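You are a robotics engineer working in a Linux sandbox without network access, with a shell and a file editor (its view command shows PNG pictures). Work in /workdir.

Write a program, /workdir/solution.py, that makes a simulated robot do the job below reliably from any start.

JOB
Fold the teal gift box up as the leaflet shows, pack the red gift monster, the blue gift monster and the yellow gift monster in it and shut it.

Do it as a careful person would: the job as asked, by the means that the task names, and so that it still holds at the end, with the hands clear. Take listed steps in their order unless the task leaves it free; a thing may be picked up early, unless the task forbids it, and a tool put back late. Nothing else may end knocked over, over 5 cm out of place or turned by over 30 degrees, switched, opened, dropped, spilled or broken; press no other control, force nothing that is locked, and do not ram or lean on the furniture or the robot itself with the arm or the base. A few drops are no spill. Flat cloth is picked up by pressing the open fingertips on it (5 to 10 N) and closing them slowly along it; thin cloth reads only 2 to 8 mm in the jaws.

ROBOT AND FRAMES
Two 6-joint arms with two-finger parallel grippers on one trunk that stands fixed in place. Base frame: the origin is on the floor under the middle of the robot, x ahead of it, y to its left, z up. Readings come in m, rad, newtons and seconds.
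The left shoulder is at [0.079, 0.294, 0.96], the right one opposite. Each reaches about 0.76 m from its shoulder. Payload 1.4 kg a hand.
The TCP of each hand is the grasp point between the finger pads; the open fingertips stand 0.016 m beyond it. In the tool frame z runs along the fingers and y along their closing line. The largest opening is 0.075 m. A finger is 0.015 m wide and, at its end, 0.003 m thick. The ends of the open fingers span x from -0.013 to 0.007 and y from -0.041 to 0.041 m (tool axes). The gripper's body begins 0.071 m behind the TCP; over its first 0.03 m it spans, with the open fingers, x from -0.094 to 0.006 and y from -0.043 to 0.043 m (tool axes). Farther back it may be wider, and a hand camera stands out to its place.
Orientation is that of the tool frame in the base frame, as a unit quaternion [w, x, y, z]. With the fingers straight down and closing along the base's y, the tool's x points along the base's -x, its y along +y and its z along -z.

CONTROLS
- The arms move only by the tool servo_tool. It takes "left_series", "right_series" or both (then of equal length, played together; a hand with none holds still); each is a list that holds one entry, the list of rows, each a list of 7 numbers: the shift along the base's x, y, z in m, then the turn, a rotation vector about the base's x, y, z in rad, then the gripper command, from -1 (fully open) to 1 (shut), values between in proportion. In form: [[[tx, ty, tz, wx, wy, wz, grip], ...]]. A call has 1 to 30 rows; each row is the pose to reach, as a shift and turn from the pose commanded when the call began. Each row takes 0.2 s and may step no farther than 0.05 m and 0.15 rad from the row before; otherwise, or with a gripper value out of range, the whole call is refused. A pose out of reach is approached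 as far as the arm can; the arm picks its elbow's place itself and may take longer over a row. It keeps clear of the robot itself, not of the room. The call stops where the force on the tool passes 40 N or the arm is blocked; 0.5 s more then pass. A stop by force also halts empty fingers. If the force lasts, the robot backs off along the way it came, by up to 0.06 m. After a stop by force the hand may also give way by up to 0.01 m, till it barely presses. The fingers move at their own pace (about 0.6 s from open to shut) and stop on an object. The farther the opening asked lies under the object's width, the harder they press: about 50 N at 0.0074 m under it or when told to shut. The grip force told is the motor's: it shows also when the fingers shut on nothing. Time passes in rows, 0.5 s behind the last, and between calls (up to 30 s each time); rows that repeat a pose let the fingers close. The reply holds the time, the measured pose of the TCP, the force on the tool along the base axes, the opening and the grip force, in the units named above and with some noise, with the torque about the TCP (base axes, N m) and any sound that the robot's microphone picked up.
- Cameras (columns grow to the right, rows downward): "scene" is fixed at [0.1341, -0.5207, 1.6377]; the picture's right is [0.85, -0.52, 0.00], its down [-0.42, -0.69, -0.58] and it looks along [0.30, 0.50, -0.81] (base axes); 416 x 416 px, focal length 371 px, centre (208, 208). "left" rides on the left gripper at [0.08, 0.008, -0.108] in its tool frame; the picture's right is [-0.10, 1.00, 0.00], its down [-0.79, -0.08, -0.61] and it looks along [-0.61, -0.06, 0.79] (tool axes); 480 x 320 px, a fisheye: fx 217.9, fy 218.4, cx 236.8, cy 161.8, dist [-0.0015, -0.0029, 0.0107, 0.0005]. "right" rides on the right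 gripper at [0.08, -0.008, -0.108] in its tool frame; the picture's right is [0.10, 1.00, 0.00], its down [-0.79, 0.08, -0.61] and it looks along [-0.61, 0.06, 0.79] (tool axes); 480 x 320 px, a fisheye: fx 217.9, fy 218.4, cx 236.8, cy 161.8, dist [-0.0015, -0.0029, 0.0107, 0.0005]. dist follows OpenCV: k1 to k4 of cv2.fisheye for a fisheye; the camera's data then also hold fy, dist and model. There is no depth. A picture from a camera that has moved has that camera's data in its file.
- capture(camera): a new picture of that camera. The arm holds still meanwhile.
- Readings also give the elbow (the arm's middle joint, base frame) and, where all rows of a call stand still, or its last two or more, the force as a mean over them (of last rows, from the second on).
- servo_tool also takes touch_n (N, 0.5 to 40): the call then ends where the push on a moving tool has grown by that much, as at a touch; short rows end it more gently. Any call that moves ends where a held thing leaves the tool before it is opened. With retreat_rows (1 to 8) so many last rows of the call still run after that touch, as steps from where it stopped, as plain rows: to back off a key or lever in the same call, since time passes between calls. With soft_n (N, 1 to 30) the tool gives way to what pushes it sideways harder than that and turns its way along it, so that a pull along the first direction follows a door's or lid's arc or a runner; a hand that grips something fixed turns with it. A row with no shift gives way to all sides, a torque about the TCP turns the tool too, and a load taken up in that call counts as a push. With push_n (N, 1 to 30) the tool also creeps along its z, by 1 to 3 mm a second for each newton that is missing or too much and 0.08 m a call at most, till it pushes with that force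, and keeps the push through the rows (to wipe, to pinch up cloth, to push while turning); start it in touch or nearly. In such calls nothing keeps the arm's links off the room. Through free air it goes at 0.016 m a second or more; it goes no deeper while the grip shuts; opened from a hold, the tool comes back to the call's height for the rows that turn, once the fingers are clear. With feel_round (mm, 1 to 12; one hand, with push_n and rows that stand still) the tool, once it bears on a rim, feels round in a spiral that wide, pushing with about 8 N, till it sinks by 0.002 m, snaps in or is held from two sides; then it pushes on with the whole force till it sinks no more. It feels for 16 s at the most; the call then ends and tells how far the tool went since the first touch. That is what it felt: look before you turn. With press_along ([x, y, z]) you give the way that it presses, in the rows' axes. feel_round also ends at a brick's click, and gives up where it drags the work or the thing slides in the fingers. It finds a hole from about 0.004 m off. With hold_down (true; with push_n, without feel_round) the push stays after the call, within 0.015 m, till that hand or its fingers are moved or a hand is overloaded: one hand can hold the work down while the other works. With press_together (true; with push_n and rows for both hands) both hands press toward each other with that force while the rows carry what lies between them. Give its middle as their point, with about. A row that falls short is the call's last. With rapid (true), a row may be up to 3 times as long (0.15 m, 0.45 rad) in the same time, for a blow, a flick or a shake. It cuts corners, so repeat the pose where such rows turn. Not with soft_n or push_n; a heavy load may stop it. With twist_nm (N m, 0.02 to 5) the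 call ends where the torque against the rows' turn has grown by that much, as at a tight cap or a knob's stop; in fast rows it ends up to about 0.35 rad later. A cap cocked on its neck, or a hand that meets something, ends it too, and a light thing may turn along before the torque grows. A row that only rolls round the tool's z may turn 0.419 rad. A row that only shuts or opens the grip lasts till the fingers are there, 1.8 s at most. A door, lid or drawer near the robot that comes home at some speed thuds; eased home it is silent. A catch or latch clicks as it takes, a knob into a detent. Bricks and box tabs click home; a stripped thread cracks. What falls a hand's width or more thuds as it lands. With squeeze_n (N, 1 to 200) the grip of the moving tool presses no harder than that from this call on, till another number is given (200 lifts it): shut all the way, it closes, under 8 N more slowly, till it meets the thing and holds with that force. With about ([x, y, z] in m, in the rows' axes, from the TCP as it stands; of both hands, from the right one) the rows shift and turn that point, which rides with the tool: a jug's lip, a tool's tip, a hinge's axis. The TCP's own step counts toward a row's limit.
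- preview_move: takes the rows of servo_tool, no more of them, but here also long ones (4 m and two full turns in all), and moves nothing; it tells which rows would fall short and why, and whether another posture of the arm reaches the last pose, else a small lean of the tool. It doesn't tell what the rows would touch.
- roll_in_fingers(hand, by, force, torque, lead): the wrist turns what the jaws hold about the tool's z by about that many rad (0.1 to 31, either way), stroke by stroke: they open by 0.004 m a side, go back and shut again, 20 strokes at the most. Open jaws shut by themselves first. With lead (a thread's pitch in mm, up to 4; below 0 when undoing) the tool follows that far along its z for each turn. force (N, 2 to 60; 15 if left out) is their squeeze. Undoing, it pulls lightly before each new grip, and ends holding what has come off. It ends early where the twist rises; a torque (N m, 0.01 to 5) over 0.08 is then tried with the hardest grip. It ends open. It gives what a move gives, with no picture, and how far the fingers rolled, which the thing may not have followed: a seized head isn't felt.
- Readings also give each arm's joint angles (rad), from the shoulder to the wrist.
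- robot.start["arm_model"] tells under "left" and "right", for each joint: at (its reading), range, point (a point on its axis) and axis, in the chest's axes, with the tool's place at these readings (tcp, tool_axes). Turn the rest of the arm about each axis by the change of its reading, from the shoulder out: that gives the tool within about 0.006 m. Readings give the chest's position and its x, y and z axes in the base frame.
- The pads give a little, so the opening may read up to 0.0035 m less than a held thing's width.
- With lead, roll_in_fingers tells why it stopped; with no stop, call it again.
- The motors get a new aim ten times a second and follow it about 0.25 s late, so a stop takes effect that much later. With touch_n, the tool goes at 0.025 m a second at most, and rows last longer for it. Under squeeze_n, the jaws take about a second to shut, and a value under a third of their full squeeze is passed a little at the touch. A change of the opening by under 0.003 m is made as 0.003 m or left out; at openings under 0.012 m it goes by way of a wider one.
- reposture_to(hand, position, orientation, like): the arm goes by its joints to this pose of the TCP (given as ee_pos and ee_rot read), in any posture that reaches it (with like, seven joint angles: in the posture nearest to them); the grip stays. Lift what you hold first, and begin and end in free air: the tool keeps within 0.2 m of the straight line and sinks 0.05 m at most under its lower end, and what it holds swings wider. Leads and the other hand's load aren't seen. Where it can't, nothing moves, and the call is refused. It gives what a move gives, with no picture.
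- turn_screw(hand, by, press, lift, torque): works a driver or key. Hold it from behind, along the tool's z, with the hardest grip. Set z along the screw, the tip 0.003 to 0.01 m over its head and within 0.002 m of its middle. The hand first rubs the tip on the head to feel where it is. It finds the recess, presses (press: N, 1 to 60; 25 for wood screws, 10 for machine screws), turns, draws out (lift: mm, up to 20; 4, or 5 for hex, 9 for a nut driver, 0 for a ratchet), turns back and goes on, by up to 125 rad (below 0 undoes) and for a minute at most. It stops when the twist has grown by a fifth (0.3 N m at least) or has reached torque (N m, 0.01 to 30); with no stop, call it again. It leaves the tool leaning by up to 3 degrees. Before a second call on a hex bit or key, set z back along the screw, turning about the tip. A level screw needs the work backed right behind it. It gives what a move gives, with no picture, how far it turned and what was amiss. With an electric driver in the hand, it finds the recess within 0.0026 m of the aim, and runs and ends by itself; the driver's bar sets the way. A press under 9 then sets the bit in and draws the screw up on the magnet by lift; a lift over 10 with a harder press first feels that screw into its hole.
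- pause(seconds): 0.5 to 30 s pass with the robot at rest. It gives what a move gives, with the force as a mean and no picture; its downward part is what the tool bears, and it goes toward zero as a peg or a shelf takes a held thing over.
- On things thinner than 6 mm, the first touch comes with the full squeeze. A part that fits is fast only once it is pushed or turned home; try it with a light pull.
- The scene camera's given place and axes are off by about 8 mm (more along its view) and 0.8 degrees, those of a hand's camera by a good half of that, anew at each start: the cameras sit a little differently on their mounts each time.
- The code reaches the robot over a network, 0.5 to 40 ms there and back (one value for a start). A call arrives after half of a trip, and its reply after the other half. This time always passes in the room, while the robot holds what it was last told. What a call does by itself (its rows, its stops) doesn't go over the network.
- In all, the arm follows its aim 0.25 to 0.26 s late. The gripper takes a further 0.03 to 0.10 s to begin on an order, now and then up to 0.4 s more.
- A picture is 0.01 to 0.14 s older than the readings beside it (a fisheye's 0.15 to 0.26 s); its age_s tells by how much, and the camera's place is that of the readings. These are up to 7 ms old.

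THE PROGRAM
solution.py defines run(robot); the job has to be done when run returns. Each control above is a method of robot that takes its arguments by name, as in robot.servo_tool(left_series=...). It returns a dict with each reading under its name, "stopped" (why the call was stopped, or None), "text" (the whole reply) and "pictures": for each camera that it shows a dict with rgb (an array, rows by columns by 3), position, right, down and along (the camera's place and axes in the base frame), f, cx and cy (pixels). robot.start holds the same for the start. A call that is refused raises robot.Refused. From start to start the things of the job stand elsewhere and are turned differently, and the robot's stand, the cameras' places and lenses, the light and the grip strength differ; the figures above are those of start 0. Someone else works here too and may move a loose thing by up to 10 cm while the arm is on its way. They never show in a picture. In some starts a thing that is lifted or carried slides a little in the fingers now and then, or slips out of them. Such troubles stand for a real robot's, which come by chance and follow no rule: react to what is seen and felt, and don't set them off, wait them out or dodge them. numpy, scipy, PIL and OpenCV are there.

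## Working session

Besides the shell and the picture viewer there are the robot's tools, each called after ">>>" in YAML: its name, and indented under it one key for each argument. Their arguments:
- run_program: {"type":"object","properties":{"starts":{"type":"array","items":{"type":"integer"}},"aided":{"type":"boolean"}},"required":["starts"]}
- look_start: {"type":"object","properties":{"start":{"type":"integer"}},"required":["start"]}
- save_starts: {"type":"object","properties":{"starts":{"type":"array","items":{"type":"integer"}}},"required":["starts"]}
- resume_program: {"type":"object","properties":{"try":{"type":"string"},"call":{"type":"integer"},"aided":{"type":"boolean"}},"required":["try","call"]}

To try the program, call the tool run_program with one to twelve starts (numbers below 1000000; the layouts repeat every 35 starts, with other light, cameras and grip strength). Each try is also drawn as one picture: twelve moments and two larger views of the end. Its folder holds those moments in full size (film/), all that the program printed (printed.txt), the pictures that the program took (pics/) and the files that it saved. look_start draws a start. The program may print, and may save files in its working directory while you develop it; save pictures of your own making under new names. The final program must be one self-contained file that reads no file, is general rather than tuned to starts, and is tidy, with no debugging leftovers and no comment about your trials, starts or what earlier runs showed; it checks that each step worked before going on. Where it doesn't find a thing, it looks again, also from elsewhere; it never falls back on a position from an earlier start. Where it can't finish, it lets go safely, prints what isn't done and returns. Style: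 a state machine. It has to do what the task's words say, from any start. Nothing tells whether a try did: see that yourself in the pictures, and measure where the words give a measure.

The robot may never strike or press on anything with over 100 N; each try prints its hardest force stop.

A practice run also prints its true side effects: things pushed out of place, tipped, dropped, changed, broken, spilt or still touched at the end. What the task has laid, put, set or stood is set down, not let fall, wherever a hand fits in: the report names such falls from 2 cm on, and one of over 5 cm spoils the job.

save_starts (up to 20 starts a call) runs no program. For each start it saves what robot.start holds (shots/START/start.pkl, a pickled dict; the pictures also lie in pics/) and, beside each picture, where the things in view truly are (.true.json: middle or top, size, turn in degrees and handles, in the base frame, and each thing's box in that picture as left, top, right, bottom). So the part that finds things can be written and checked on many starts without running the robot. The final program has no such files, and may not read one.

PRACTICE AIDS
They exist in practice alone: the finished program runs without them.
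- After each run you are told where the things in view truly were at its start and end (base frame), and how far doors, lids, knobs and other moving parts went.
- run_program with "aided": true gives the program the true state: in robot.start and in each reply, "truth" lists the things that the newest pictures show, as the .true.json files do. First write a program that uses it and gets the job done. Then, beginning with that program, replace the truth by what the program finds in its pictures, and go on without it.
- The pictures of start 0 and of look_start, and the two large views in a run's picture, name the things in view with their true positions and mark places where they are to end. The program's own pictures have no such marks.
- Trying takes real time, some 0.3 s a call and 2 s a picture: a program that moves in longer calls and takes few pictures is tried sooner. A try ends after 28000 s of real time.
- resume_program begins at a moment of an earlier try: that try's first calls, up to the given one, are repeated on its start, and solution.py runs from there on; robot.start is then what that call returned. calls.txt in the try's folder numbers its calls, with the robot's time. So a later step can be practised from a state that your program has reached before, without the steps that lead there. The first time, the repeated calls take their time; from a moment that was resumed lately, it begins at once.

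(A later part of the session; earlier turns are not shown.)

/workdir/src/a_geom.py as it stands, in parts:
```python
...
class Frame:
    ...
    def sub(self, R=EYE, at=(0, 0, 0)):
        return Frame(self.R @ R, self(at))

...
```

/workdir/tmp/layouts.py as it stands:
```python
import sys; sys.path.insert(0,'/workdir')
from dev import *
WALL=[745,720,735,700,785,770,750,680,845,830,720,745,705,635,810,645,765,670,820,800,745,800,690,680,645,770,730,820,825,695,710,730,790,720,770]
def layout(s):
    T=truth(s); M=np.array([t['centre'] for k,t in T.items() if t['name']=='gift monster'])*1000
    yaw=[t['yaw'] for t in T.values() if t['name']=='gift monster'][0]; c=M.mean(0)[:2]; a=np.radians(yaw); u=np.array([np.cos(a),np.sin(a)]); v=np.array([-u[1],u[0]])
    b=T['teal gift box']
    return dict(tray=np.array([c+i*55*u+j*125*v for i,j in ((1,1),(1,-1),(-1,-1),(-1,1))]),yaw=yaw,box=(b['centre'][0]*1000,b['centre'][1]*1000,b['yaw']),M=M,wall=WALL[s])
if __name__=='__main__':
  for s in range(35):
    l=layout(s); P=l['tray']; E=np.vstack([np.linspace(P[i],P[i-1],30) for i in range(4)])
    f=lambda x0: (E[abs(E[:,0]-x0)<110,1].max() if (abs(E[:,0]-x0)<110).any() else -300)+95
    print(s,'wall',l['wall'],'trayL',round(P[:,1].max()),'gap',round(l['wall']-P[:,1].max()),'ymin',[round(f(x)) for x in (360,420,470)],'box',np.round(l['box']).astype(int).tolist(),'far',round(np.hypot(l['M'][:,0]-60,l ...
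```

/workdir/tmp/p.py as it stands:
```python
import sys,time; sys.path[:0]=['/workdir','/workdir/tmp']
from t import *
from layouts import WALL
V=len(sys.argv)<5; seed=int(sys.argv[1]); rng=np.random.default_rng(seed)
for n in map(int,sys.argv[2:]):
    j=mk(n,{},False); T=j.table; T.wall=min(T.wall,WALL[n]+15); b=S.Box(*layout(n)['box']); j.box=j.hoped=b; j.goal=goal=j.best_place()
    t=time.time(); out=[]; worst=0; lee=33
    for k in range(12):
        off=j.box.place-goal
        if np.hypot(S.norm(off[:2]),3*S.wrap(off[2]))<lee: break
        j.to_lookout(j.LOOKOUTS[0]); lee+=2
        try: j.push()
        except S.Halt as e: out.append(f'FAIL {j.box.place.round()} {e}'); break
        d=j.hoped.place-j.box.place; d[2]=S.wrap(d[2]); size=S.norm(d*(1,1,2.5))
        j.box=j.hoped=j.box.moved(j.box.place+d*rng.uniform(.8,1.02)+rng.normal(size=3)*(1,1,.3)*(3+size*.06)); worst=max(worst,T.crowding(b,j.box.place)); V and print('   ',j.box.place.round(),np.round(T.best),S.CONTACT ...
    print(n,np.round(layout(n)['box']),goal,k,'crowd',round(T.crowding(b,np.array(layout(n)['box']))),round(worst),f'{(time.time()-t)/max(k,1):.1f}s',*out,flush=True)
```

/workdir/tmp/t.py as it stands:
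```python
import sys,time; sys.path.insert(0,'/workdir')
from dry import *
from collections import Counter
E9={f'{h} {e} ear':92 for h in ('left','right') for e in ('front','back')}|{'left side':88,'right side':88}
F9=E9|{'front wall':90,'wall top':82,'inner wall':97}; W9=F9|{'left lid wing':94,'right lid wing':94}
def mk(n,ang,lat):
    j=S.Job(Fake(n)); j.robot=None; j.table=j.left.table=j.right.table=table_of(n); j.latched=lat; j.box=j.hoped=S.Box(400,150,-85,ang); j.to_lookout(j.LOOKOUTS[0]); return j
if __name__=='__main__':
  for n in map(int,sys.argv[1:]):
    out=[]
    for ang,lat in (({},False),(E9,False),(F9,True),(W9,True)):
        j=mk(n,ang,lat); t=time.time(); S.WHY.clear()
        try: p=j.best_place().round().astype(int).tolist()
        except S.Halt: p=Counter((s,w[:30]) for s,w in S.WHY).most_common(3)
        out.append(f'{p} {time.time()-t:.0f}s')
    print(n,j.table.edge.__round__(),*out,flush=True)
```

```bash
cd /workdir/tmp; (python3 p.py 0 $(seq 23 34) > p1.txt 2>&1; python3 t.py $(seq 0 11) > t0.txt 2>&1) &  python3 t.py $(seq 12 34) > t1.txt 2>&1; wait; cat p1.txt t0.txt t1.txt | cut -c1-330
```

```text
23 [439. 131.   6.] [412. 130. -83.] 2 crowd 0 0 2.3s
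24 [328.  90.  17.] [367. 130. -83.] 6 crowd 6 46 2.3s
25 [327. 198.   4.] [412. 130. -83.] 5 crowd 0 75 2.9s
26 [387. 177.  72.] [352. 130. -93.] 5 crowd 330 24 2.7s
27 [522. 279. -31.] [412. 160. -83.] 2 crowd 0 0 2.4s
28 [335. 264. -22.] [397. 190. -83.] 1 crowd 0 0 2.8s
29 [501. 128. -51.] [412. 130. -83.] 4 crowd 1712 896 2.6s
30 [ 369.  121. -128.] [412. 130. -83.] 2 crowd 0 104 2.4s
31 [481. 178. -63.] [412. 145. -83.] 2 crowd 1933 15 2.6s
32 [437. 214.  10.] [427. 220. -83.] 3 crowd 0 3 3.0s
33 [ 534.  100. -169.] [412. 130. -83.] 4 crowd 0 0 2.6s
34 [359. 175. -38.] [412. 130. -83.] 2 crowd 0 0 2.8s
0 335 [427, 160, -83] 6s [472, 160, -93] 3s [((('press_wing', 'left'), 'the right hand cannot reach [5'), 163), ((('raise_wing', 'left'), 'the right hand cannot reach [4'), 40), ((('raise_wing', 'right'), 'the right arm would come too n'), 29)] 25s [430, 70, 0] 1s
1 166 [397, 130, -83] 2s [397, 130, -83] 1s [340, 125, -90] 1s [400, 55, 0] 1s
2 155 [397, 130, -93] 2s [397, 130, -93] 1s [340, 125, -90] 1s [400, 55, 0] 1s
3 190 [412, 130, -83] 2s [412, 130, -83] 1s [340, 125, -90] 1s [400, 55, 0] 1s
4 185 [412, 130, -83] 2s [412, 130, -83] 1s [340, 125, -90] 1s [400, 55, 0] 1s
5 190 [412, 145, -93] 2s [412, 130, -83] 1s [340, 140, -80] 7s [400, 85, 0] 2s
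6 250 [412, 130, -83] 2s [412, 130, -83] 1s [340, 125, -90] 1s [400, 55, 0] 1s
7 325 [427, 130, -83] 4s [472, 130, -83] 6s [370, 170, -90] 13s [430, 70, 0] 4s
8 190 [412, 130, -83] 2s [412, 130, -83] 1s [340, 140, -90] 2s [400, 55, 0] 1s
9 155 [397, 175, -93] 4s [397, 130, -93] 1s [340, 125, -90] 1s [400, 55, 0] 1s
10 190 [412, 130, -83] 2s [412, 130, -83] 1s [340, 125, -90] 1s [400, 55, 0] 1s
11 190 [412, 130, -83] 2s [412, 130, -83] 1s [340, 125, -90] 1s [400, 55, 0] 1s
12 190 [412, 130, -83] 2s [412, 130, -83] 1s [340, 140, -80] 6s [400, 55, 0] 1s
13 190 [412, 130, -83] 1s [412, 130, -83] 1s [340, 125, -90] 1s [400, 55, 0] 1s
14 190 [412, 130, -83] 2s [412, 130, -83] 1s [340, 125, -80] 4s [400, 55, 0] 1s
15 180 [412, 130, -83] 2s [412, 130, -83] 1s [340, 125, -90] 1s [400, 55, 0] 1s
16 184 [412, 130, -83] 2s [412, 130, -83] 1s [340, 125, -90] 1s [400, 55, 0] 1s
17 250 [412, 130, -83] 2s [412, 130, -83] 1s [340, 140, -90] 2s [400, 55, 0] 1s
18 190 [427, 205, -73] 13s [397, 145, -63] 1s [310, 200, -80] 24s [385, 115, 0] 2s
19 190 [412, 145, -73] 3s [412, 145, -83] 1s [325, 140, -70] 12s [385, 70, 0] 3s
20 190 [412, 130, -83] 2s [412, 130, -83] 1s [340, 125, -90] 1s [400, 55, 0] 1s
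21 189 [412, 145, -93] 2s [412, 130, -83] 1s [340, 140, -90] 2s [400, 70, -10] 1s
22 172 [412, 130, -83] 2s [412, 130, -83] 1s [340, 125, -90] 1s [400, 55, 0] 1s
23 240 [412, 130, -83] 2s [412, 130, -83] 1s [340, 125, -90] 1s [400, 55, 0] 1s
24 134 [367, 130, -83] 3s [382, 130, -63] 1s [340, 125, -90] 1s [400, 55, 0] 1s
25 179 [412, 130, -83] 2s [412, 130, -83] 1s [340, 125, -90] 1s [400, 55, 0] 1s
26 110 [352, 130, -93] 2s [397, 130, -43] 1s [340, 125, -90] 1s [400, 55, 0] 1s
27 250 [412, 160, -83] 2s [412, 130, -83] 1s [325, 125, -80] 9s [400, 85, 0] 1s
28 163 [397, 190, -83] 2s [397, 160, -83] 1s [325, 140, -70] 4s [400, 130, 0] 1s
29 190 [412, 130, -83] 2s [412, 130, -83] 1s [340, 140, -90] 2s [400, 55, 0] 1s
30 176 [412, 130, -83] 2s [412, 130, -83] 1s [340, 125, -90] 1s [400, 55, 0] 1s
31 190 [412, 145, -83] 2s [412, 145, -83] 1s [340, 125, -90] 1s [400, 55, 0] 1s
32 190 [427, 220, -83] 5s [427, 160, -93] 1s [355, 170, -100] 1s [430, 70, 10] 2s
33 240 [412, 130, -83] 2s [412, 130, -83] 1s [340, 125, -90] 1s [400, 55, 0] 1s
34 176 [412, 130, -83] 2s [412, 130, -83] 1s [340, 125, -90] 1s [400, 55, 0] 1s
```

>>> run_program:
  starts: [4,22,7,18,26,29]
  aided: true

```text
start 4: the program ran to its end; ended at 291 s after 184 calls; force stops 0; side effects: none; picture: runs/079_start4/film.png
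truly, at the start (base frame, m): teal gift box middle [0.492, 0.143, 0.741], turned 66.0 degrees; gift monster middle [0.477, -0.219, 0.76], turned 57.0 degrees; teal gift box inside top [0.49, 0.144, 0.743], turned 66.0 degrees; gift monster middle [0.409, -0.175, 0.759], turned 57.0 degrees; gift monster middle [0.342, -0.132, 0.76], turned 57.0 degrees; gift tray middle [0.41, -0.175, 0.745], turned 57.0 degrees; teal gift box left lid wing middle [0.271, 0.13, 0.741], turned to 0.0 degrees (shut 90.0, open 0.0); teal gift box left back ear middle [0.356, 0.08, 0.741], turned to 0.0 degrees (shut 90.0, open 0.0); teal gift box lid middle [0.317, 0.222, 0.741], turned to 0.0 degrees (shut 90.0, open 0.0); teal gift box lid flap middle [0.236, 0.259, 0.741], turned to 0.0 degrees (shut 90.0, open 0.0); teal gift box back wall middle [0.402, 0.184, 0.741], turned to -0.0 degrees (shut 90.0, open 0.0); teal gift box left side middle [0.445, 0.04, 0.741], turned to 0.0 degrees (shut 90.0, open 0.0); teal gift box left front ear middle [0.536, -0.002, 0.741], turned to -0.0 degrees (shut 90.0, open 0.0); teal gift box right lid wing middle [0.356, 0.318, 0.741], turned to 0.0 degrees (shut 90.0, open 0.0); teal gift box right back ear middle [0.449, 0.287, 0.741], turned to 0.0 degrees (shut 90.0, open 0.0); orange jumper middle [0.613, -0.437, 0.769], its own corners (two of the hem, then the upper outer ends) [[0.719, -0.444, 0.744], [0.515, -0.508, 0.743], [0.559, -0.448, 0.743], [0.61, -0.386, 0.743]], the middle of its top edge [0.644, -0.492, 0.741], 17% lying open
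truly, at the end (base frame, m): teal gift box middle [0.404, 0.138, 0.742], turned -82.0 degrees; gift monster middle [0.477, -0.219, 0.76], turned 57.0 degrees; teal gift box inside top [0.405, 0.138, 0.743], turned -82.0 degrees; gift monster middle [0.409, -0.175, 0.759], turned 57.0 degrees; gift monster middle [0.342, -0.132, 0.76], turned 57.0 degrees; teal gift box left side middle [0.391, 0.228, 0.766], turned to 85.4 degrees (shut 90.0, open 0.0); teal gift box left back ear middle [0.483, 0.254, 0.765], turned to -27.7 degrees (shut 90.0, open 0.0); teal gift box left front ear middle [0.292, 0.212, 0.766], turned to 4.0 degrees (shut 90.0, open 0.0); teal gift box right side middle [0.416, 0.047, 0.766], turned to 82.8 degrees (shut 90.0, open 0.0); teal gift box back wall middle [0.501, 0.152, 0.742], turned to -0.0 degrees (shut 90.0, open 0.0); teal gift box right back ear middle [0.511, 0.044, 0.764], turned to -34.3 degrees (shut 90.0, open 0.0); teal gift box front wall middle [0.306, 0.124, 0.742], turned to 0.1 degrees (shut 90.0, open 0.0); teal gift box left lid wing middle [0.583, 0.267, 0.742], turned to 0.5 degrees (shut 90.0, open 0.0); teal gift box right front ear middle [0.324, 0.018, 0.764], turned to -32.5 degrees (shut 90.0, open 0.0); teal gift box wall top middle [0.278, 0.121, 0.742], turned to -0.0 degrees (shut 90.0, open 0.0); teal gift box inner wall middle [0.251, 0.117, 0.742], turned to 0.0 degrees (shut 90.0, open 0.0)
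truly, parts that move: teal gift box left lid wing turns from 90 (shut) to 0 (open) degrees: 0 at the start, -0.1 to 0.5 on the way, 0.5 at the end; teal gift box left back ear turns from 90 (shut) to 0 (open) degrees: 0 at the start, -77.2 to 0.5 on the way, -27.7 at the end; teal gift box lid turns from 90 (shut) to 0 (open) degrees: 0 at the start, -0.1 to 0.2 on the way, 0 at the end; teal gift box lid flap turns from 90 (shut) to 0 (open) degrees: 0 at the start, 0 to 0.1 on the way, 0.1 at the end; teal gift box back wall turns from 90 (shut) to 0 (open) degrees: -0 at the start, -1.9 to 3.2 on the way, -0 at the end; teal gift box left side turns from 90 (shut) to 0 (open) degrees: 0 at the start, -2.9 to 160.8 on the way, 85.4 at the end; teal gift box left front ear turns from 90 (shut) to 0 (open) degrees: -0 at the start, -77.2 to 4.6 on the way, 4 at the end; teal gift box right lid wing turns from 90 (shut) to 0 (open) degrees: 0 at the start, 0 to 1.5 on the way, 1.3 at the end

start 22: the program ran to its end; ended at 358 s after 227 calls; force stops 0; side effects: none; picture: runs/079_start22/film.png
truly, at the start (base frame, m): teal gift box middle [0.342, 0.158, 0.741], turned 10.0 degrees; gift monster middle [0.281, -0.116, 0.76], turned -126.0 degrees; teal gift box inside top [0.342, 0.16, 0.743], turned 10.0 degrees; gift monster middle [0.347, -0.163, 0.759], turned -126.0 degrees; gift monster middle [0.413, -0.209, 0.76], turned -126.0 degrees; teal gift box front wall middle [0.36, 0.061, 0.741], turned to -0.0 degrees (shut 90.0, open 0.0); teal gift box left side middle [0.231, 0.138, 0.741], turned to 0.0 degrees (shut 90.0, open 0.0); teal gift box left front ear middle [0.249, 0.039, 0.741], turned to -0.0 degrees (shut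 90.0, open 0.0); teal gift box wall top middle [0.365, 0.033, 0.741], turned to -0.0 degrees (shut 90.0, open 0.0); teal gift box inner wall middle [0.37, 0.007, 0.741], turned to -0.0 degrees (shut 90.0, open 0.0); teal gift box back wall middle [0.325, 0.255, 0.741], turned to -0.0 degrees (shut 90.0, open 0.0); teal gift box left back ear middle [0.213, 0.234, 0.741], turned to 0.0 degrees (shut 90.0, open 0.0); teal gift box right side middle [0.454, 0.178, 0.741], turned to 0.0 degrees (shut 90.0, open 0.0); teal gift box right front ear middle [0.472, 0.08, 0.741], turned to -0.0 degrees (shut 90.0, open 0.0); gift tray middle [0.347, -0.162, 0.745], turned -126.0 degrees; teal gift box right back ear middle [0.436, 0.275, 0.741], turned to 0.0 degrees (shut 90.0, open 0.0)
truly, at the end (base frame, m): teal gift box middle [0.419, 0.149, 0.741], turned -83.0 degrees; gift monster middle [0.281, -0.116, 0.76], turned -126.0 degrees; teal gift box inside top [0.421, 0.149, 0.743], turned -83.0 degrees; gift monster middle [0.347, -0.163, 0.759], turned -126.0 degrees; gift monster middle [0.413, -0.209, 0.76], turned -126.0 degrees; teal gift box inner wall middle [0.33, 0.139, 0.805], turned to 34.6 degrees (shut 90.0, open 0.0); teal gift box right front ear middle [0.358, 0.08, 0.768], turned to 93.2 degrees (shut 90.0, open 0.0); teal gift box left front ear middle [0.339, 0.203, 0.769], turned to 85.4 degrees (shut 90.0, open 0.0); teal gift box left side middle [0.409, 0.24, 0.766], turned to 83.6 degrees (shut 90.0, open 0.0); teal gift box wall top middle [0.315, 0.137, 0.783], turned to 42.3 degrees (shut 90.0, open 0.0); teal gift box right side middle [0.43, 0.059, 0.766], turned to 85.4 degrees (shut 90.0, open 0.0); teal gift box front wall middle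 [0.33, 0.139, 0.761], turned to 50.5 degrees (shut 90.0, open 0.0); teal gift box left back ear middle [0.482, 0.221, 0.769], turned to 89.5 degrees (shut 90.0, open 0.0); teal gift box right back ear middle [0.495, 0.094, 0.768], turned to 93.7 degrees (shut 90.0, open 0.0); gift tray middle [0.347, -0.162, 0.745], turned -126.0 degrees; teal gift box back wall middle [0.517, 0.16, 0.742], turned to 0.1 degrees (shut 90.0, open 0.0)
truly, parts that move: teal gift box front wall turns from 90 (shut) to 0 (open) degrees: -0 at the start, -0 to 90.9 on the way, 50.5 at the end; teal gift box left side turns from 90 (shut) to 0 (open) degrees: 0 at the start, -2.9 to 161.3 on the way, 83.6 at the end; teal gift box left front ear turns from 90 (shut) to 0 (open) degrees: -0 at the start, -78.9 to 172 on the way, 85.4 at the end; teal gift box wall top turns from 90 (shut) to 0 (open) degrees: -0 at the start, -0 to 98.6 on the way, 42.3 at the end; teal gift box inner wall turns from 90 (shut) to 0 (open) degrees: -0 at the start, -0 to 80.6 on the way, 34.6 at the end; teal gift box back wall turns from 90 (shut) to 0 (open) degrees: -0 at the start, -1.8 to 3.2 on the way, 0.1 at the end; teal gift box left back ear turns from 90 (shut) to 0 (open) degrees: 0 at the start, -78.9 to 172.1 on the way, 89.5 at the end; teal gift box right side turns from 90 (shut) to 0 (open) degrees: 0 at the start, -0.1 to 159.5 on the way, 85.4 at the end

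start 7: the program ran to its end; ended at 415 s after 259 calls; force stops 0; side effects: none; picture: runs/079_start7/film.png
truly, at the start (base frame, m): teal gift box middle [0.507, 0.162, 0.741], turned 2.0 degrees; gift monster middle [0.514, -0.096, 0.76], turned 177.0 degrees; teal gift box inside top [0.507, 0.163, 0.743], turned 2.0 degrees; gift monster middle [0.509, -0.177, 0.759], turned 177.0 degrees; gift monster middle [0.505, -0.257, 0.76], turned 177.0 degrees; teal gift box left front ear middle [0.397, 0.058, 0.741], turned to -0.0 degrees (shut 90.0, open 0.0); teal gift box left side middle [0.393, 0.158, 0.741], turned to 0.0 degrees (shut 90.0, open 0.0); gift tray middle [0.51, -0.176, 0.745], turned 177.0 degrees; teal gift box left back ear middle [0.39, 0.256, 0.741], turned to 0.0 degrees (shut 90.0, open 0.0); teal gift box front wall middle [0.51, 0.063, 0.741], turned to -0.0 degrees (shut 90.0, open 0.0); teal gift box wall top middle [0.511, 0.035, 0.741], turned to -0.0 degrees (shut 90.0, open 0.0); teal gift box inner wall middle [0.512, 0.008, 0.741], turned to -0.0 degrees (shut 90.0, open 0.0); teal gift box back wall middle [0.503, 0.26, 0.741], turned to -0.0 degrees (shut 90.0, open 0.0); teal gift box left lid wing middle [0.397, 0.353, 0.741], turned to 0.0 degrees (shut 90.0, open 0.0); teal gift box right front ear middle [0.624, 0.066, 0.741], turned to -0.0 degrees (shut 90.0, open 0.0); teal gift box right side middle [0.62, 0.166, 0.741], turned to 0.0 degrees (shut 90.0, open 0.0)
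truly, at the end (base frame, m): teal gift box middle [0.383, 0.15, 0.742], turned -88.0 degrees; gift monster middle [0.514, -0.096, 0.76], turned 177.0 degrees; teal gift box inside top [0.385, 0.15, 0.743], turned -88.0 degrees; gift monster middle [0.509, -0.177, 0.759], turned 177.0 degrees; gift monster middle [0.505, -0.257, 0.76], turned 177.0 degrees; teal gift box right lid wing middle [0.581, 0.072, 0.76], turned to 93.2 degrees (shut 90.0, open 0.0); teal gift box left lid wing middle [0.576, 0.239, 0.76], turned to 94.4 degrees (shut 90.0, open 0.0); teal gift box lid middle [0.575, 0.156, 0.742], turned to 0.0 degrees (shut 90.0, open 0.0); teal gift box lid flap middle [0.664, 0.158, 0.742], turned to 0.8 degrees (shut 90.0, open 0.0); teal gift box right back ear middle [0.455, 0.091, 0.765], turned to 91.3 degrees (shut 90.0, open 0.0); teal gift box back wall middle [0.482, 0.153, 0.742], turned to -0.1 degrees (shut 90.0, open 0.0); teal gift box left back ear middle [0.451, 0.213, 0.765], turned to 91.2 degrees (shut 90.0, open 0.0); teal gift box right side middle [0.386, 0.061, 0.766], turned to 91.5 degrees (shut 90.0, open 0.0); teal gift box left side middle [0.38, 0.238, 0.766], turned to 91.3 degrees (shut 90.0, open 0.0); teal gift box wall top middle [0.312, 0.148, 0.791], turned to 80.4 degrees (shut 90.0, open 0.0); teal gift box inner wall middle [0.316, 0.148, 0.767], turned to 98.6 degrees (shut 90.0, open 0.0)
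truly, parts that move: teal gift box left front ear turns from 90 (shut) to 0 (open) degrees: -0 at the start, -75.6 to 172 on the way, 89.6 at the end; teal gift box left side turns from 90 (shut) to 0 (open) degrees: 0 at the start, -1.3 to 160.3 on the way, 91.3 at the end; teal gift box left back ear turns from 90 (shut) to 0 (open) degrees: 0 at the start, -75.5 to 172.1 on the way, 91.2 at the end; teal gift box front wall turns from 90 (shut) to 0 (open) degrees: -0 at the start, -0 to 91.2 on the way, 89.5 at the end; teal gift box wall top turns from 90 (shut) to 0 (open) degrees: -0 at the start, -0 to 86.8 on the way, 80.4 at the end; teal gift box inner wall turns from 90 (shut) to 0 (open) degrees: -0 at the start, -0 to 107.9 on the way, 98.6 at the end; teal gift box back wall turns from 90 (shut) to 0 (open) degrees: -0 at the start, -1.8 to 3.1 on the way, -0.1 at the end; teal gift box left lid wing turns from 90 (shut) to 0 (open) degrees: 0 at the start, 0 to 172 on the way, 94.4 at the end

start 18: the program ran to its end; ended at 134 s after 89 calls; force stops 1, the hardest at 40 N; side effects: none; picture: runs/079_start18/film.png
truly, at the start (base frame, m): teal gift box middle [0.415, 0.254, 0.741], turned -105.0 degrees; gift monster middle [0.424, -0.103, 0.76], turned -51.0 degrees; teal gift box inside top [0.416, 0.253, 0.743], turned -105.0 degrees; gift monster middle [0.487, -0.052, 0.759], turned -51.0 degrees; gift monster middle [0.549, -0.002, 0.76], turned -51.0 degrees; teal gift box front wall middle [0.319, 0.279, 0.741], turned to -0.0 degrees (shut 90.0, open 0.0); teal gift box right front ear middle [0.289, 0.17, 0.741], turned to -0.0 degrees (shut 90.0, open 0.0); teal gift box wall top middle [0.292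, 0.286, 0.741], turned to -0.0 degrees (shut 90.0, open 0.0); teal gift box inner wall middle [0.266, 0.293, 0.741], turned to 0.0 degrees (shut 90.0, open 0.0); teal gift box right side middle [0.385, 0.144, 0.741], turned to 0.0 degrees (shut 90.0, open 0.0); teal gift box left front ear middle [0.347, 0.389, 0.741], turned to -0.0 degrees (shut 90.0, open 0.0); teal gift box left side middle [0.444, 0.363, 0.741], turned to 0.0 degrees (shut 90.0, open 0.0); teal gift box back wall middle [0.51, 0.228, 0.741], turned to -0.0 degrees (shut 90.0, open 0.0); teal gift box right back ear middle [0.48, 0.119, 0.741], turned to 0.0 degrees (shut 90.0, open 0.0); teal gift box left back ear middle [0.539, 0.338, 0.741], turned to 0.0 degrees (shut 90.0, open 0.0); orange jumper middle [0.613, -0.337, 0.769], its own corners (two of the hem, then the upper outer ends) [[0.719, -0.344, 0.744], [0.515, -0.407, 0.743], [0.559, -0.348, 0.743], [0.61, -0.286, 0.743]], the middle of its top edge [0.644, -0.391, 0.741], 17% lying open
truly, at the end (base frame, m): teal gift box middle [0.403, 0.187, 0.742], turned -73.0 degrees; gift monster middle [0.424, -0.103, 0.76], turned -51.0 degrees; teal gift box inside top [0.405, 0.188, 0.743], turned -73.0 degrees; gift monster middle [0.487, -0.052, 0.759], turned -51.0 degrees; gift monster middle [0.549, -0.002, 0.76], turned -51.0 degrees; teal gift box right front ear middle [0.342, 0.049, 0.742], turned to 0.2 degrees (shut 90.0, open 0.0); teal gift box right side middle [0.437, 0.079, 0.742], turned to 0.0 degrees (shut 90.0, open 0.0); teal gift box left side middle [0.369, 0.296, 0.742], turned to -0.1 degrees (shut 90.0, open 0.0); teal gift box left back ear middle [0.463, 0.325, 0.742], turned to 0.0 degrees (shut 90.0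, open 0.0); teal gift box front wall middle [0.309, 0.158, 0.742], turned to 0.0 degrees (shut 90.0, open 0.0); teal gift box wall top middle [0.282, 0.149, 0.742], turned to -0.1 degrees (shut 90.0, open 0.0); gift tray middle [0.486, -0.053, 0.745], turned -51.0 degrees; teal gift box left front ear middle [0.274, 0.265, 0.742], turned to 0.0 degrees (shut 90.0, open 0.0); teal gift box inner wall middle [0.256, 0.141, 0.742], turned to 0.1 degrees (shut 90.0, open 0.0); teal gift box right back ear middle [0.531, 0.109, 0.742], turned to 0.2 degrees (shut 90.0, open 0.0); teal gift box back wall middle [0.497, 0.217, 0.742], turned to 0.0 degrees (shut 90.0, open 0.0)
truly, parts that move: teal gift box front wall turns from 90 (shut) to 0 (open) degrees: -0 at the start, -0 to -0 on the way, 0 at the end; teal gift box right front ear turns from 90 (shut) to 0 (open) degrees: -0 at the start, -0 to 0.2 on the way, 0.2 at the end; teal gift box wall top turns from 90 (shut) to 0 (open) degrees: -0 at the start, -0.1 to -0 on the way, -0.1 at the end; teal gift box inner wall turns from 90 (shut) to 0 (open) degrees: 0 at the start, 0 to 0.1 on the way, 0.1 at the end; teal gift box right side turns from 90 (shut) to 0 (open) degrees: 0 at the start, -0.2 to 0 on the way, 0 at the end; teal gift box left front ear turns from 90 (shut) to 0 (open) degrees: -0 at the start, -0 to -0 on the way, 0 at the end; teal gift box left side turns from 90 (shut) to 0 (open) degrees: 0 at the start, -0.1 to 0 on the way, -0.1 at the end; teal gift box back wall turns from 90 (shut) to 0 (open) degrees: -0 at the start, -0 to -0 on the way, 0 at the end

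start 26: the program ran to its end; ended at 195 s after 99 calls; force stops 0; side effects: none; picture: runs/079_start26/film.png
truly, at the start (base frame, m): teal gift box middle [0.387, 0.177, 0.741], turned 72.0 degrees; gift monster middle [0.319, -0.275, 0.76], turned 27.0 degrees; teal gift box inside top [0.386, 0.177, 0.743], turned 72.0 degrees; gift monster middle [0.283, -0.203, 0.759], turned 27.0 degrees; gift monster middle [0.246, -0.132, 0.76], turned 27.0 degrees; teal gift box left back ear middle [0.258, 0.1, 0.741], turned to 0.0 degrees (shut 90.0, open 0.0); teal gift box left side middle [0.351, 0.069, 0.741], turned to 0.0 degrees (shut 90.0, open 0.0); gift tray middle [0.283, -0.204, 0.745], turned 27.0 degrees; teal gift box left lid wing middle [0.169, 0.141, 0.741], turned to 0.0 degrees (shut 90.0, open 0.0); teal gift box back wall middle [0.294, 0.208, 0.741], turned to -0.0 degrees (shut 90.0, open 0.0); teal gift box left front ear middle [0.446, 0.037, 0.741], turned to -0.0 degrees (shut 90.0, open 0.0); teal gift box lid middle [0.205, 0.238, 0.741], turned to -0.0 degrees (shut 90.0, open 0.0); teal gift box front wall middle [0.481, 0.145, 0.741], turned to -0.0 degrees (shut 90.0, open 0.0); teal gift box wall top middle [0.507, 0.137, 0.741], turned to -0.0 degrees (shut 90.0, open 0.0); teal gift box lid flap middle [0.121, 0.266, 0.741], turned to -0.0 degrees (shut 90.0, open 0.0); teal gift box right back ear middle [0.33, 0.315, 0.741], turned to 0.0 degrees (shut 90.0, open 0.0)
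truly, at the end (base frame, m): teal gift box middle [0.314, 0.23, 0.742], turned -25.0 degrees; gift monster middle [0.319, -0.275, 0.76], turned 27.0 degrees; teal gift box inside top [0.315, 0.231, 0.743], turned -25.0 degrees; gift monster middle [0.283, -0.203, 0.759], turned 27.0 degrees; gift monster middle [0.246, -0.132, 0.76], turned 27.0 degrees; teal gift box inner wall middle [0.25, 0.09, 0.742], turned to 0.2 degrees (shut 90.0, open 0.0); teal gift box wall top middle [0.262, 0.115, 0.742], turned to -0.0 degrees (shut 90.0, open 0.0); teal gift box front wall middle [0.273, 0.14, 0.742], turned to -0.0 degrees (shut 90.0, open 0.0); teal gift box right front ear middle [0.376, 0.092, 0.742], turned to -0.0 degrees (shut 90.0, open 0.0); teal gift box left back ear middle [0.252, 0.366, 0.742], turned to 0.1 degrees (shut 90.0, open 0.0); teal gift box left lid wing middle [0.301, 0.45, 0.742], turned to 0.1 degrees (shut 90.0, open 0.0); teal gift box back wall middle [0.355, 0.32, 0.741], turned to 0.0 degrees (shut 90.0, open 0.0); teal gift box lid middle [0.394, 0.405, 0.742], turned to 0.0 degrees (shut 90.0, open 0.0); teal gift box left front ear middle [0.169, 0.186, 0.742], turned to 0.1 degrees (shut 90.0, open 0.0); teal gift box left side middle [0.211, 0.277, 0.742], turned to 0.1 degrees (shut 90.0, open 0.0); teal gift box right side middle [0.418, 0.183, 0.742], turned to 0.1 degrees (shut 90.0, open 0.0)
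truly, parts that move: teal gift box left back ear turns from 90 (shut) to 0 (open) degrees: 0 at the start, 0 to 0.1 on the way, 0.1 at the end; teal gift box left side turns from 90 (shut) to 0 (open) degrees: 0 at the start, 0 to 0.1 on the way, 0.1 at the end; teal gift box left lid wing turns from 90 (shut) to 0 (open) degrees: 0 at the start, 0 to 0.1 on the way, 0.1 at the end; teal gift box back wall turns from 90 (shut) to 0 (open) degrees: -0 at the start, -0 to -0 on the way, 0 at the end; teal gift box left front ear turns from 90 (shut) to 0 (open) degrees: -0 at the start, -0.1 to 0.2 on the way, 0.1 at the end; teal gift box lid turns from 90 (shut) to 0 (open) degrees: -0 at the start, -0 to -0 on the way, 0 at the end; teal gift box front wall turns from 90 (shut) to 0 (open) degrees: -0 at the start, -0 to 0.1 on the way, -0 at the end; teal gift box wall top turns from 90 (shut) to 0 (open) degrees: -0 at the start, -0 to 0.2 on the way, -0 at the end

start 29: the program ran to its end; ended at 360 s after 231 calls; force stops 0; side effects: none; picture: runs/079_start29/film.png
truly, at the start (base frame, m): teal gift box middle [0.501, 0.128, 0.741], turned -51.0 degrees; gift monster middle [0.503, -0.131, 0.76], turned 170.0 degrees; teal gift box inside top [0.503, 0.129, 0.743], turned -51.0 degrees; gift monster middle [0.489, -0.211, 0.759], turned 170.0 degrees; gift monster middle [0.476, -0.29, 0.76], turned 170.0 degrees; teal gift box left front ear middle [0.352, 0.154, 0.741], turned to -0.0 degrees (shut 90.0, open 0.0); teal gift box inner wall middle [0.381, 0.032, 0.741], turned to 0.0 degrees (shut 90.0, open 0.0); teal gift box wall top middle [0.403, 0.049, 0.741], turned to -0.0 degrees (shut 90.0, open 0.0); teal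 gift box front wall middle [0.424, 0.066, 0.741], turned to -0.0 degrees (shut 90.0, open 0.0); gift tray middle [0.489, -0.21, 0.745], turned 170.0 degrees; teal gift box left side middle [0.43, 0.217, 0.741], turned to 0.0 degrees (shut 90.0, open 0.0); teal gift box right front ear middle [0.495, -0.023, 0.741], turned to -0.0 degrees (shut 90.0, open 0.0); teal gift box left back ear middle [0.507, 0.278, 0.741], turned to 0.0 degrees (shut 90.0, open 0.0); teal gift box right side middle [0.573, 0.04, 0.741], turned to 0.0 degrees (shut 90.0, open 0.0); teal gift box back wall middle [0.578, 0.19, 0.741], turned to -0.0 degrees (shut 90.0, open 0.0); teal gift box right back ear middle [0.649, 0.101, 0.741], turned to 0.0 degrees (shut 90.0, open 0.0)
truly, at the end (base frame, m): teal gift box middle [0.442, 0.144, 0.742], turned -90.0 degrees; gift monster middle [0.503, -0.131, 0.76], turned 170.0 degrees; teal gift box inside top [0.444, 0.144, 0.743], turned -90.0 degrees; gift monster middle [0.489, -0.211, 0.759], turned 170.0 degrees; teal gift box inner wall middle [0.35, 0.143, 0.807], turned to 38.8 degrees (shut 90.0, open 0.0); teal gift box wall top middle [0.337, 0.143, 0.783], turned to 33.0 degrees (shut 90.0, open 0.0); teal gift box front wall middle [0.352, 0.143, 0.761], turned to 51.2 degrees (shut 90.0, open 0.0); teal gift box left front ear middle [0.371, 0.204, 0.768], turned to 89.5 degrees (shut 90.0, open 0.0); teal gift box left side middle [0.441, 0.234, 0.766], turned to 86.3 degrees (shut 90.0, open 0.0); teal gift box right side middle [0.443, 0.053, 0.766], turned to 87.3 degrees (shut 90.0, open 0.0); teal gift box left back ear middle [0.512, 0.207, 0.768], turned to 89.9 degrees (shut 90.0, open 0.0); teal gift box right back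 ear middle [0.512, 0.082, 0.767], turned to 92.1 degrees (shut 90.0, open 0.0); teal gift box back wall middle [0.541, 0.144, 0.742], turned to -0.0 degrees (shut 90.0, open 0.0); teal gift box lid middle [0.634, 0.145, 0.742], turned to 0.0 degrees (shut 90.0, open 0.0); teal gift box left lid wing middle [0.637, 0.248, 0.742], turned to 0.3 degrees (shut 90.0, open 0.0); teal gift box right lid wing middle [0.638, 0.042, 0.742], turned to 1.1 degrees (shut 90.0, open 0.0)
truly, parts that move: teal gift box left front ear turns from 90 (shut) to 0 (open) degrees: -0 at the start, -78.7 to 172 on the way, 89.5 at the end; teal gift box inner wall turns from 90 (shut) to 0 (open) degrees: 0 at the start, 0 to 109.1 on the way, 38.8 at the end; teal gift box wall top turns from 90 (shut) to 0 (open) degrees: -0 at the start, -0.1 to 97.2 on the way, 33 at the end; teal gift box front wall turns from 90 (shut) to 0 (open) degrees: -0 at the start, -0 to 90.7 on the way, 51.2 at the end; teal gift box left side turns from 90 (shut) to 0 (open) degrees: 0 at the start, -2.9 to 161.1 on the way, 86.3 at the end; teal gift box right front ear turns from 90 (shut) to 0 (open) degrees: -0 at the start, -76 to 172 on the way, 89.5 at the end; teal gift box left back ear turns from 90 (shut) to 0 (open) degrees: 0 at the start, -78.6 to 172.1 on the way, 89.9 at the end; teal gift box right side turns from 90 (shut) to 0 (open) degrees: 0 at the start, -0.1 to 160.5 on the way, 87.3 at the end
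```

```bash
cd /workdir; cat > s.sh <<'E'
#!/bin/sh
# summary of a run: the chain of states, with halts
for d in /workdir/runs/$1*; do echo "#### $(basename $d)"; grep -E "^==|HALT|ODD|Error" $d/out.txt | awk '/^== END/{print "\n" $0;next} /^==/{sub(/^== /,""); sub(/ after call /,"@"); sub(/ t=.*/,""); gsub(/ left/,"L"); gsub(/ right/,"R"); gsub(/ front/,"f"); gsub(/ back/,"b"); printf "%s ",$0; next} {sub(/^ +/,""); printf "[%s] ", substr($0,1,90)}' | cut -c1-${2:-900}; done
E
./s.sh 079; sed -n '/== press_side right/,$p' runs/079_start4/out.txt | cut -c1-170 | head -60
```

```text
#### 079_start18
survey@0 push@19 push@28 study@37 [ODD 38 stopped in row 8 (right hand): the force on the tool passed its limit at 40 N (the ] raise_sides@53 [HALT 65 the left hand is empty] raise_sides@71 [HALT 83 the left hand is empty] raise_sides@89 
== END ('raise_sides',) after call 89 t=134.0 real=232 cpu=22 box [403 187 742] -73 t0 
#### 079_start22
survey@0 push@19 push@28 push@37 study@46 raise_sides@61 press_sideL@84 press_sideR@99 fold_earLf@112 fold_earLf@124 fold_earLb@137 fold_earRf@149 fold_earRb@161 tip_forward@177 front_wall@185 front_wall@206 front_wall@227 
== END ('front_wall',) after call 227 t=357.9 real=715 cpu=27 box [419 149 741] -83 t0 FW=50 WT=42 IW=35 LS=84 LFE=85 LBE=90 RS=85 RFE=93 RBE=94
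#### 079_start26
survey@0 push@19 push@28 [ODD 30 {'left hand out of reach, approached as far as the arm can': 'row 9 (row 9: the arm] [HALT 30 the move was cut short (left hand out of reach, approached as far as the arm can)] push@36 push@45 push@54 push@63 push@72 push@81 push@90 push@99 
== END ('push',) after call 99 t=195.0 real=300 cpu=47 box [314 230 742] -25 t0 
#### 079_start29
survey@0 push@19 push@28 push@37 study@46 raise_sides@64 press_sideL@87 press_sideR@102 fold_earLf@115 fold_earLf@131 fold_earLb@143 fold_earRf@155 fold_earRb@167 tip_forward@182 front_wall@190 front_wall@211 [ODD 224 stopped in row 4 (left hand): the held thing left the tool; the commanded pose is ] [ODD 231 {'right hand out of reach, approached as far as the arm can': 'row 1 (row 1: the a] [HALT 231 the move was cut short (right hand out of reach, approached as far as the arm can] 
== END ('inspect',) after call 231 t=360.2 real=686 cpu=26 box [442 144 742] -90 t0 FW=51 WT=33 IW=39 LS=86 LFE=90 LBE=90 RS=87 RFE=90 RBE=92
#### 079_start4
survey@0 push@19 push@28 push@37 push@46 push@55 study@64 raise_sides@79 press_sideL@102 press_sideR@115 fold_earLf@128 [ODD 135 stopped in row 6 (left hand): the held thing left the tool; the commanded pose is ] fold_earLb@141 drag@153 fold_earLb@163 drag@175 fold_earLb@184 
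== END ('fold_ear', 'left', 'back') after call 184 t=290.8 real=533 cpu=33 box [404 138 742] -82 t0 LS=85 LFE=4 LBE=-28 RS=83 RFE=-32 RBE=-34
#### 079_start7
survey@0 push@19 push@28 study@37 raise_sides@55 press_sideL@78 press_sideR@92 fold_earLf@105 fold_earLb@117 fold_earRf@129 fold_earRb@141 drag@155 tip_forward@164 front_wall@172 seat@193 [ODD 198 {'heard': 'click, click'}] drag@202 raise_wingL@211 press_wingL@223 raise_wingR@238 press_wingR@250 [ODD 256 stopped in row 6 (right hand): the arm was blocked (hand on something outside); th] [HALT 256 the move was cut short (stopped in row 6 (right hand): the arm was blocked (hand ] [ODD 259 {'left hand out of reach, approached as far as the arm can': "row 1 (row 1: the ar] 
== press_side right after call 115 t=192.4
118 READY [ 3.4 -3.4 -1.3] 70250 501 LS:90/85 RS:51/46 | 
119 ready: R tip(112 -1 32) err(2 -1 -3) F(-1 0 -1) g30.0 L tip(-27 -7 4) err(-3 -7 1) F(3 1 -17) g0.0 | box [405 137 741] -84 t0 LS=82 LFE=-37 LBE=-37 RS=46
120 135: R tip(64 -1 33) err(10 -1 -6) F(-9 1 -9) g30.0 | box [405 137 741] -84 t0 LS=82 LFE=-37 LBE=-37 RS=137 RFE=-4 RBE=-4
121 top 143: R tip(62 -1 28) err(17 -1 1) F(-12 3 -14) g29.7 | box [405 137 741] -84 t0 LS=82 LFE=-37 LBE=-37 RS=144 RFE=-19 RBE=-19
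122 top 152: R tip(60 -2 25) err(15 -2 -1) F(-13 3 -18) g29.4 | box [405 137 741] -84 t0 LS=82 LFE=-37 LBE=-37 RS=149 RFE=-35 RBE=-35
123 top 163: R tip(58 -3 21) err(13 -2 -5) F(-12 2 -20) g29.4 | box [405 137 741] -84 t0 LS=82 LFE=-37 LBE=-37 RS=159 RFE=-70 RBE=-70
128 LOOK [ 5.7 -7.3 -1.4] 107748 259 LS:87/82 | box [405 137 742] -84 t0 LS=82 LFE=-37 LBE=-37 RS=84 RFE=-34 RBE=-34
== fold_ear left front after call 128 t=208.8
131 READY [ 4.1 -7.6 -1.3] 83899 483 LS:86/82 | 
132 beside: L tip(-162 -122 26) err(-1 -5 1) F(0 -0 -3) g29.7 | box [407 139 741] -84 t0 LS=82 LFE=-36 LBE=-37 RS=84 RFE=-34 RBE=-34
133 begun: L tip(-88 -112 28) err(5 5 2) F(-0 1 -2) g55.8 | box [407 139 741] -84 t0 LS=85 LFE=5 LBE=-37 RS=84 RFE=-34 RBE=-34
134 swept: L tip(-89 -57 30) err(2 13 4) F(-0 -0 -2) g39.9 | box [407 139 741] -84 t0 LS=85 LFE=5 LBE=-37 RS=84 RFE=-34 RBE=-34
   ODD 135 stopped in row 6 (left hand): the held thing left the tool; the commanded pose is now the measured one
136 pinched: L tip(-93 -57 24) err(-3 -1 -0) F(1 -0 -0) g2.1 | box [407 139 742] -84 t0 LS=81 LFE=4 LBE=-37 RS=84 RFE=-34 RBE=-34
141 LOOK [ 6.  -6.7 -1.1] 110895 26 LFE:92/4 | box [407 139 741] -84 t0 LS=85 LFE=4 LBE=-37 RS=84 RFE=-34 RBE=-34
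   ear left front ear 0.34 58
== fold_ear left back after call 141 t=227.5
144 READY [ 6.9 -6.1 -1.5] 65360 158 LFE:92/4 | 
145 beside: L tip(-162 97 18) err(-2 -6 -7) F(0 0 -0) g29.7 | box [407 139 741] -84 t0 LS=85 LFE=4 LBE=-37 RS=84 RFE=-34 RBE=-34
146 begun: L tip(-84 87 21) err(1 -15 -3) F(0 0 -0) g55.5 | box [395 101 741] -92 t0 LS=86 LFE=4 LBE=-23 RS=83 RFE=-34 RBE=-34
147 swept: L tip(-86 39 25) err(-2 -17 -2) F(1 0 -1) g39.6 | box [395 100 742] -92 t0 LS=85 LFE=4 LBE=-28 RS=83 RFE=-34 RBE=-34
148 pinched: L tip(-92 39 27) err(2 -4 -1) F(-1 0 2) g2.7 | box [395 100 742] -92 t0 LS=85 LFE=4 LBE=-28 RS=83 RFE=-34 RBE=-34
153 LOOK [ 5.8 -5.4 -2. ] 85538 145 LFE:92/4 | box [396  67 742] -94 t0 LS=85 LFE=4 LBE=-28 RS=83 RFE=-34 RBE=-34
== drag after call 153 t=245.1
156 READY [ 4.9 -8.1 -2.1] 51939 303 LFE:92/4 | 
157 taken (-1, 0, 0, 1) -> [412. 130. -83.]: L tip(-89 -6 21) err(0 -6 -5) F(-0 1 3) g2.1 | box [395  66 741] -95 t0 LS=90 LFE=4 LBE=-28 RS=83 RFE=-34 RBE=-34?
159 dragged: L tip(-156 -18 27) err(1 -1 0) F(-0 1 1) g2.1 | box [409 135 745] -82 t1 LS=88 LFE=4 LBE=-28 RS=83 RFE=-33 RBE=-34?
163 LOOK [ 6.5 -6.2 -0.9] 90445 176 LFE:92/4 | box [410 135 742] -82 t0 LS=85 LFE=4 LBE=-28 RS=83 RFE=-32 RBE=-34
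== fold_ear left back after call 163 t=259.8
166 READY [ 6.2 -6.4 -1.4] 64689 187 LFE:92/4 | 
167 beside: L tip(-151 98 20) err(-0 -5 -5) F(-0 0 1) g30.0 | box [410 135 742] -82 t0 LS=85 LFE=4 LBE=-28 RS=83 RFE=-32 RBE=-34
168 begun: L tip(-84 86 21) err(2 -16 -3) F(0 0 0) g55.8 | box [407 103 742] -91 t0 LS=86 LFE=4 LBE=-25 RS=83 RFE=-32 RBE=-34
169 swept: L tip(-86 39 23) err(-2 -17 -4) F(0 0 -1) g39.9 | box [407 101 742] -91 t0 LS=85 LFE=4 LBE=-28 RS=83 RFE=-32 RBE=-34
170 pinched: L tip(-92 39 27) err(2 -4 -2) F(-1 0 2) g1.5 | box [407 101 742] -91 t0 LS=85 LFE=4 LBE=-28 RS=83 RFE=-32 RBE=-34
175 LOOK [ 5.3 -5.7 -1.3] 90041 113 LS:90/85 LFE:92/4 | box [413  63 742] -94 t0 LS=85 LFE=4 LBE=-28 RS=83 RFE=-32 RBE=-34
== drag after call 175 t=276.7
178 READY [ 4.5 -6.3 -1.4] 50658 264 LS:90/85 LFE:92/4 | 
179 taken (-1, 0, 0, 1) -> [412. 130. -83.]: L tip(-88 -5 22) err(1 -4 -5) F(-0 1 2) g2.1 | box [412  63 741] -94 t0 LS=90 LFE=4 LBE=-28 RS=83 RFE=-32 RBE=-34?
180 dragged: L tip(-160 -38 24) err(-1 -5 -3) F(-0 1 1) g2.1 | box [404 138 743] -82 t1 LS=89 LFE=4 LBE=-28 RS=83 RFE=-32 RBE=-34?
184 LOOK [ 6.4 -6.8 -1.4] 89006 122 LFE:92/4 | box [404 138 742] -82 t0 LS=85 LFE=4 LBE=-28 RS=83 RFE=-32 RBE=-34
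== fold_ear left back after call 184 t=290.8
== END ('fold_ear', 'left', 'back') after call 184 t=290.8 real=533 cpu=33 box [404 138 742] -82 t0 LS=85 LFE=4 LBE=-28 RS=83 RFE=-32 RBE=-34
```

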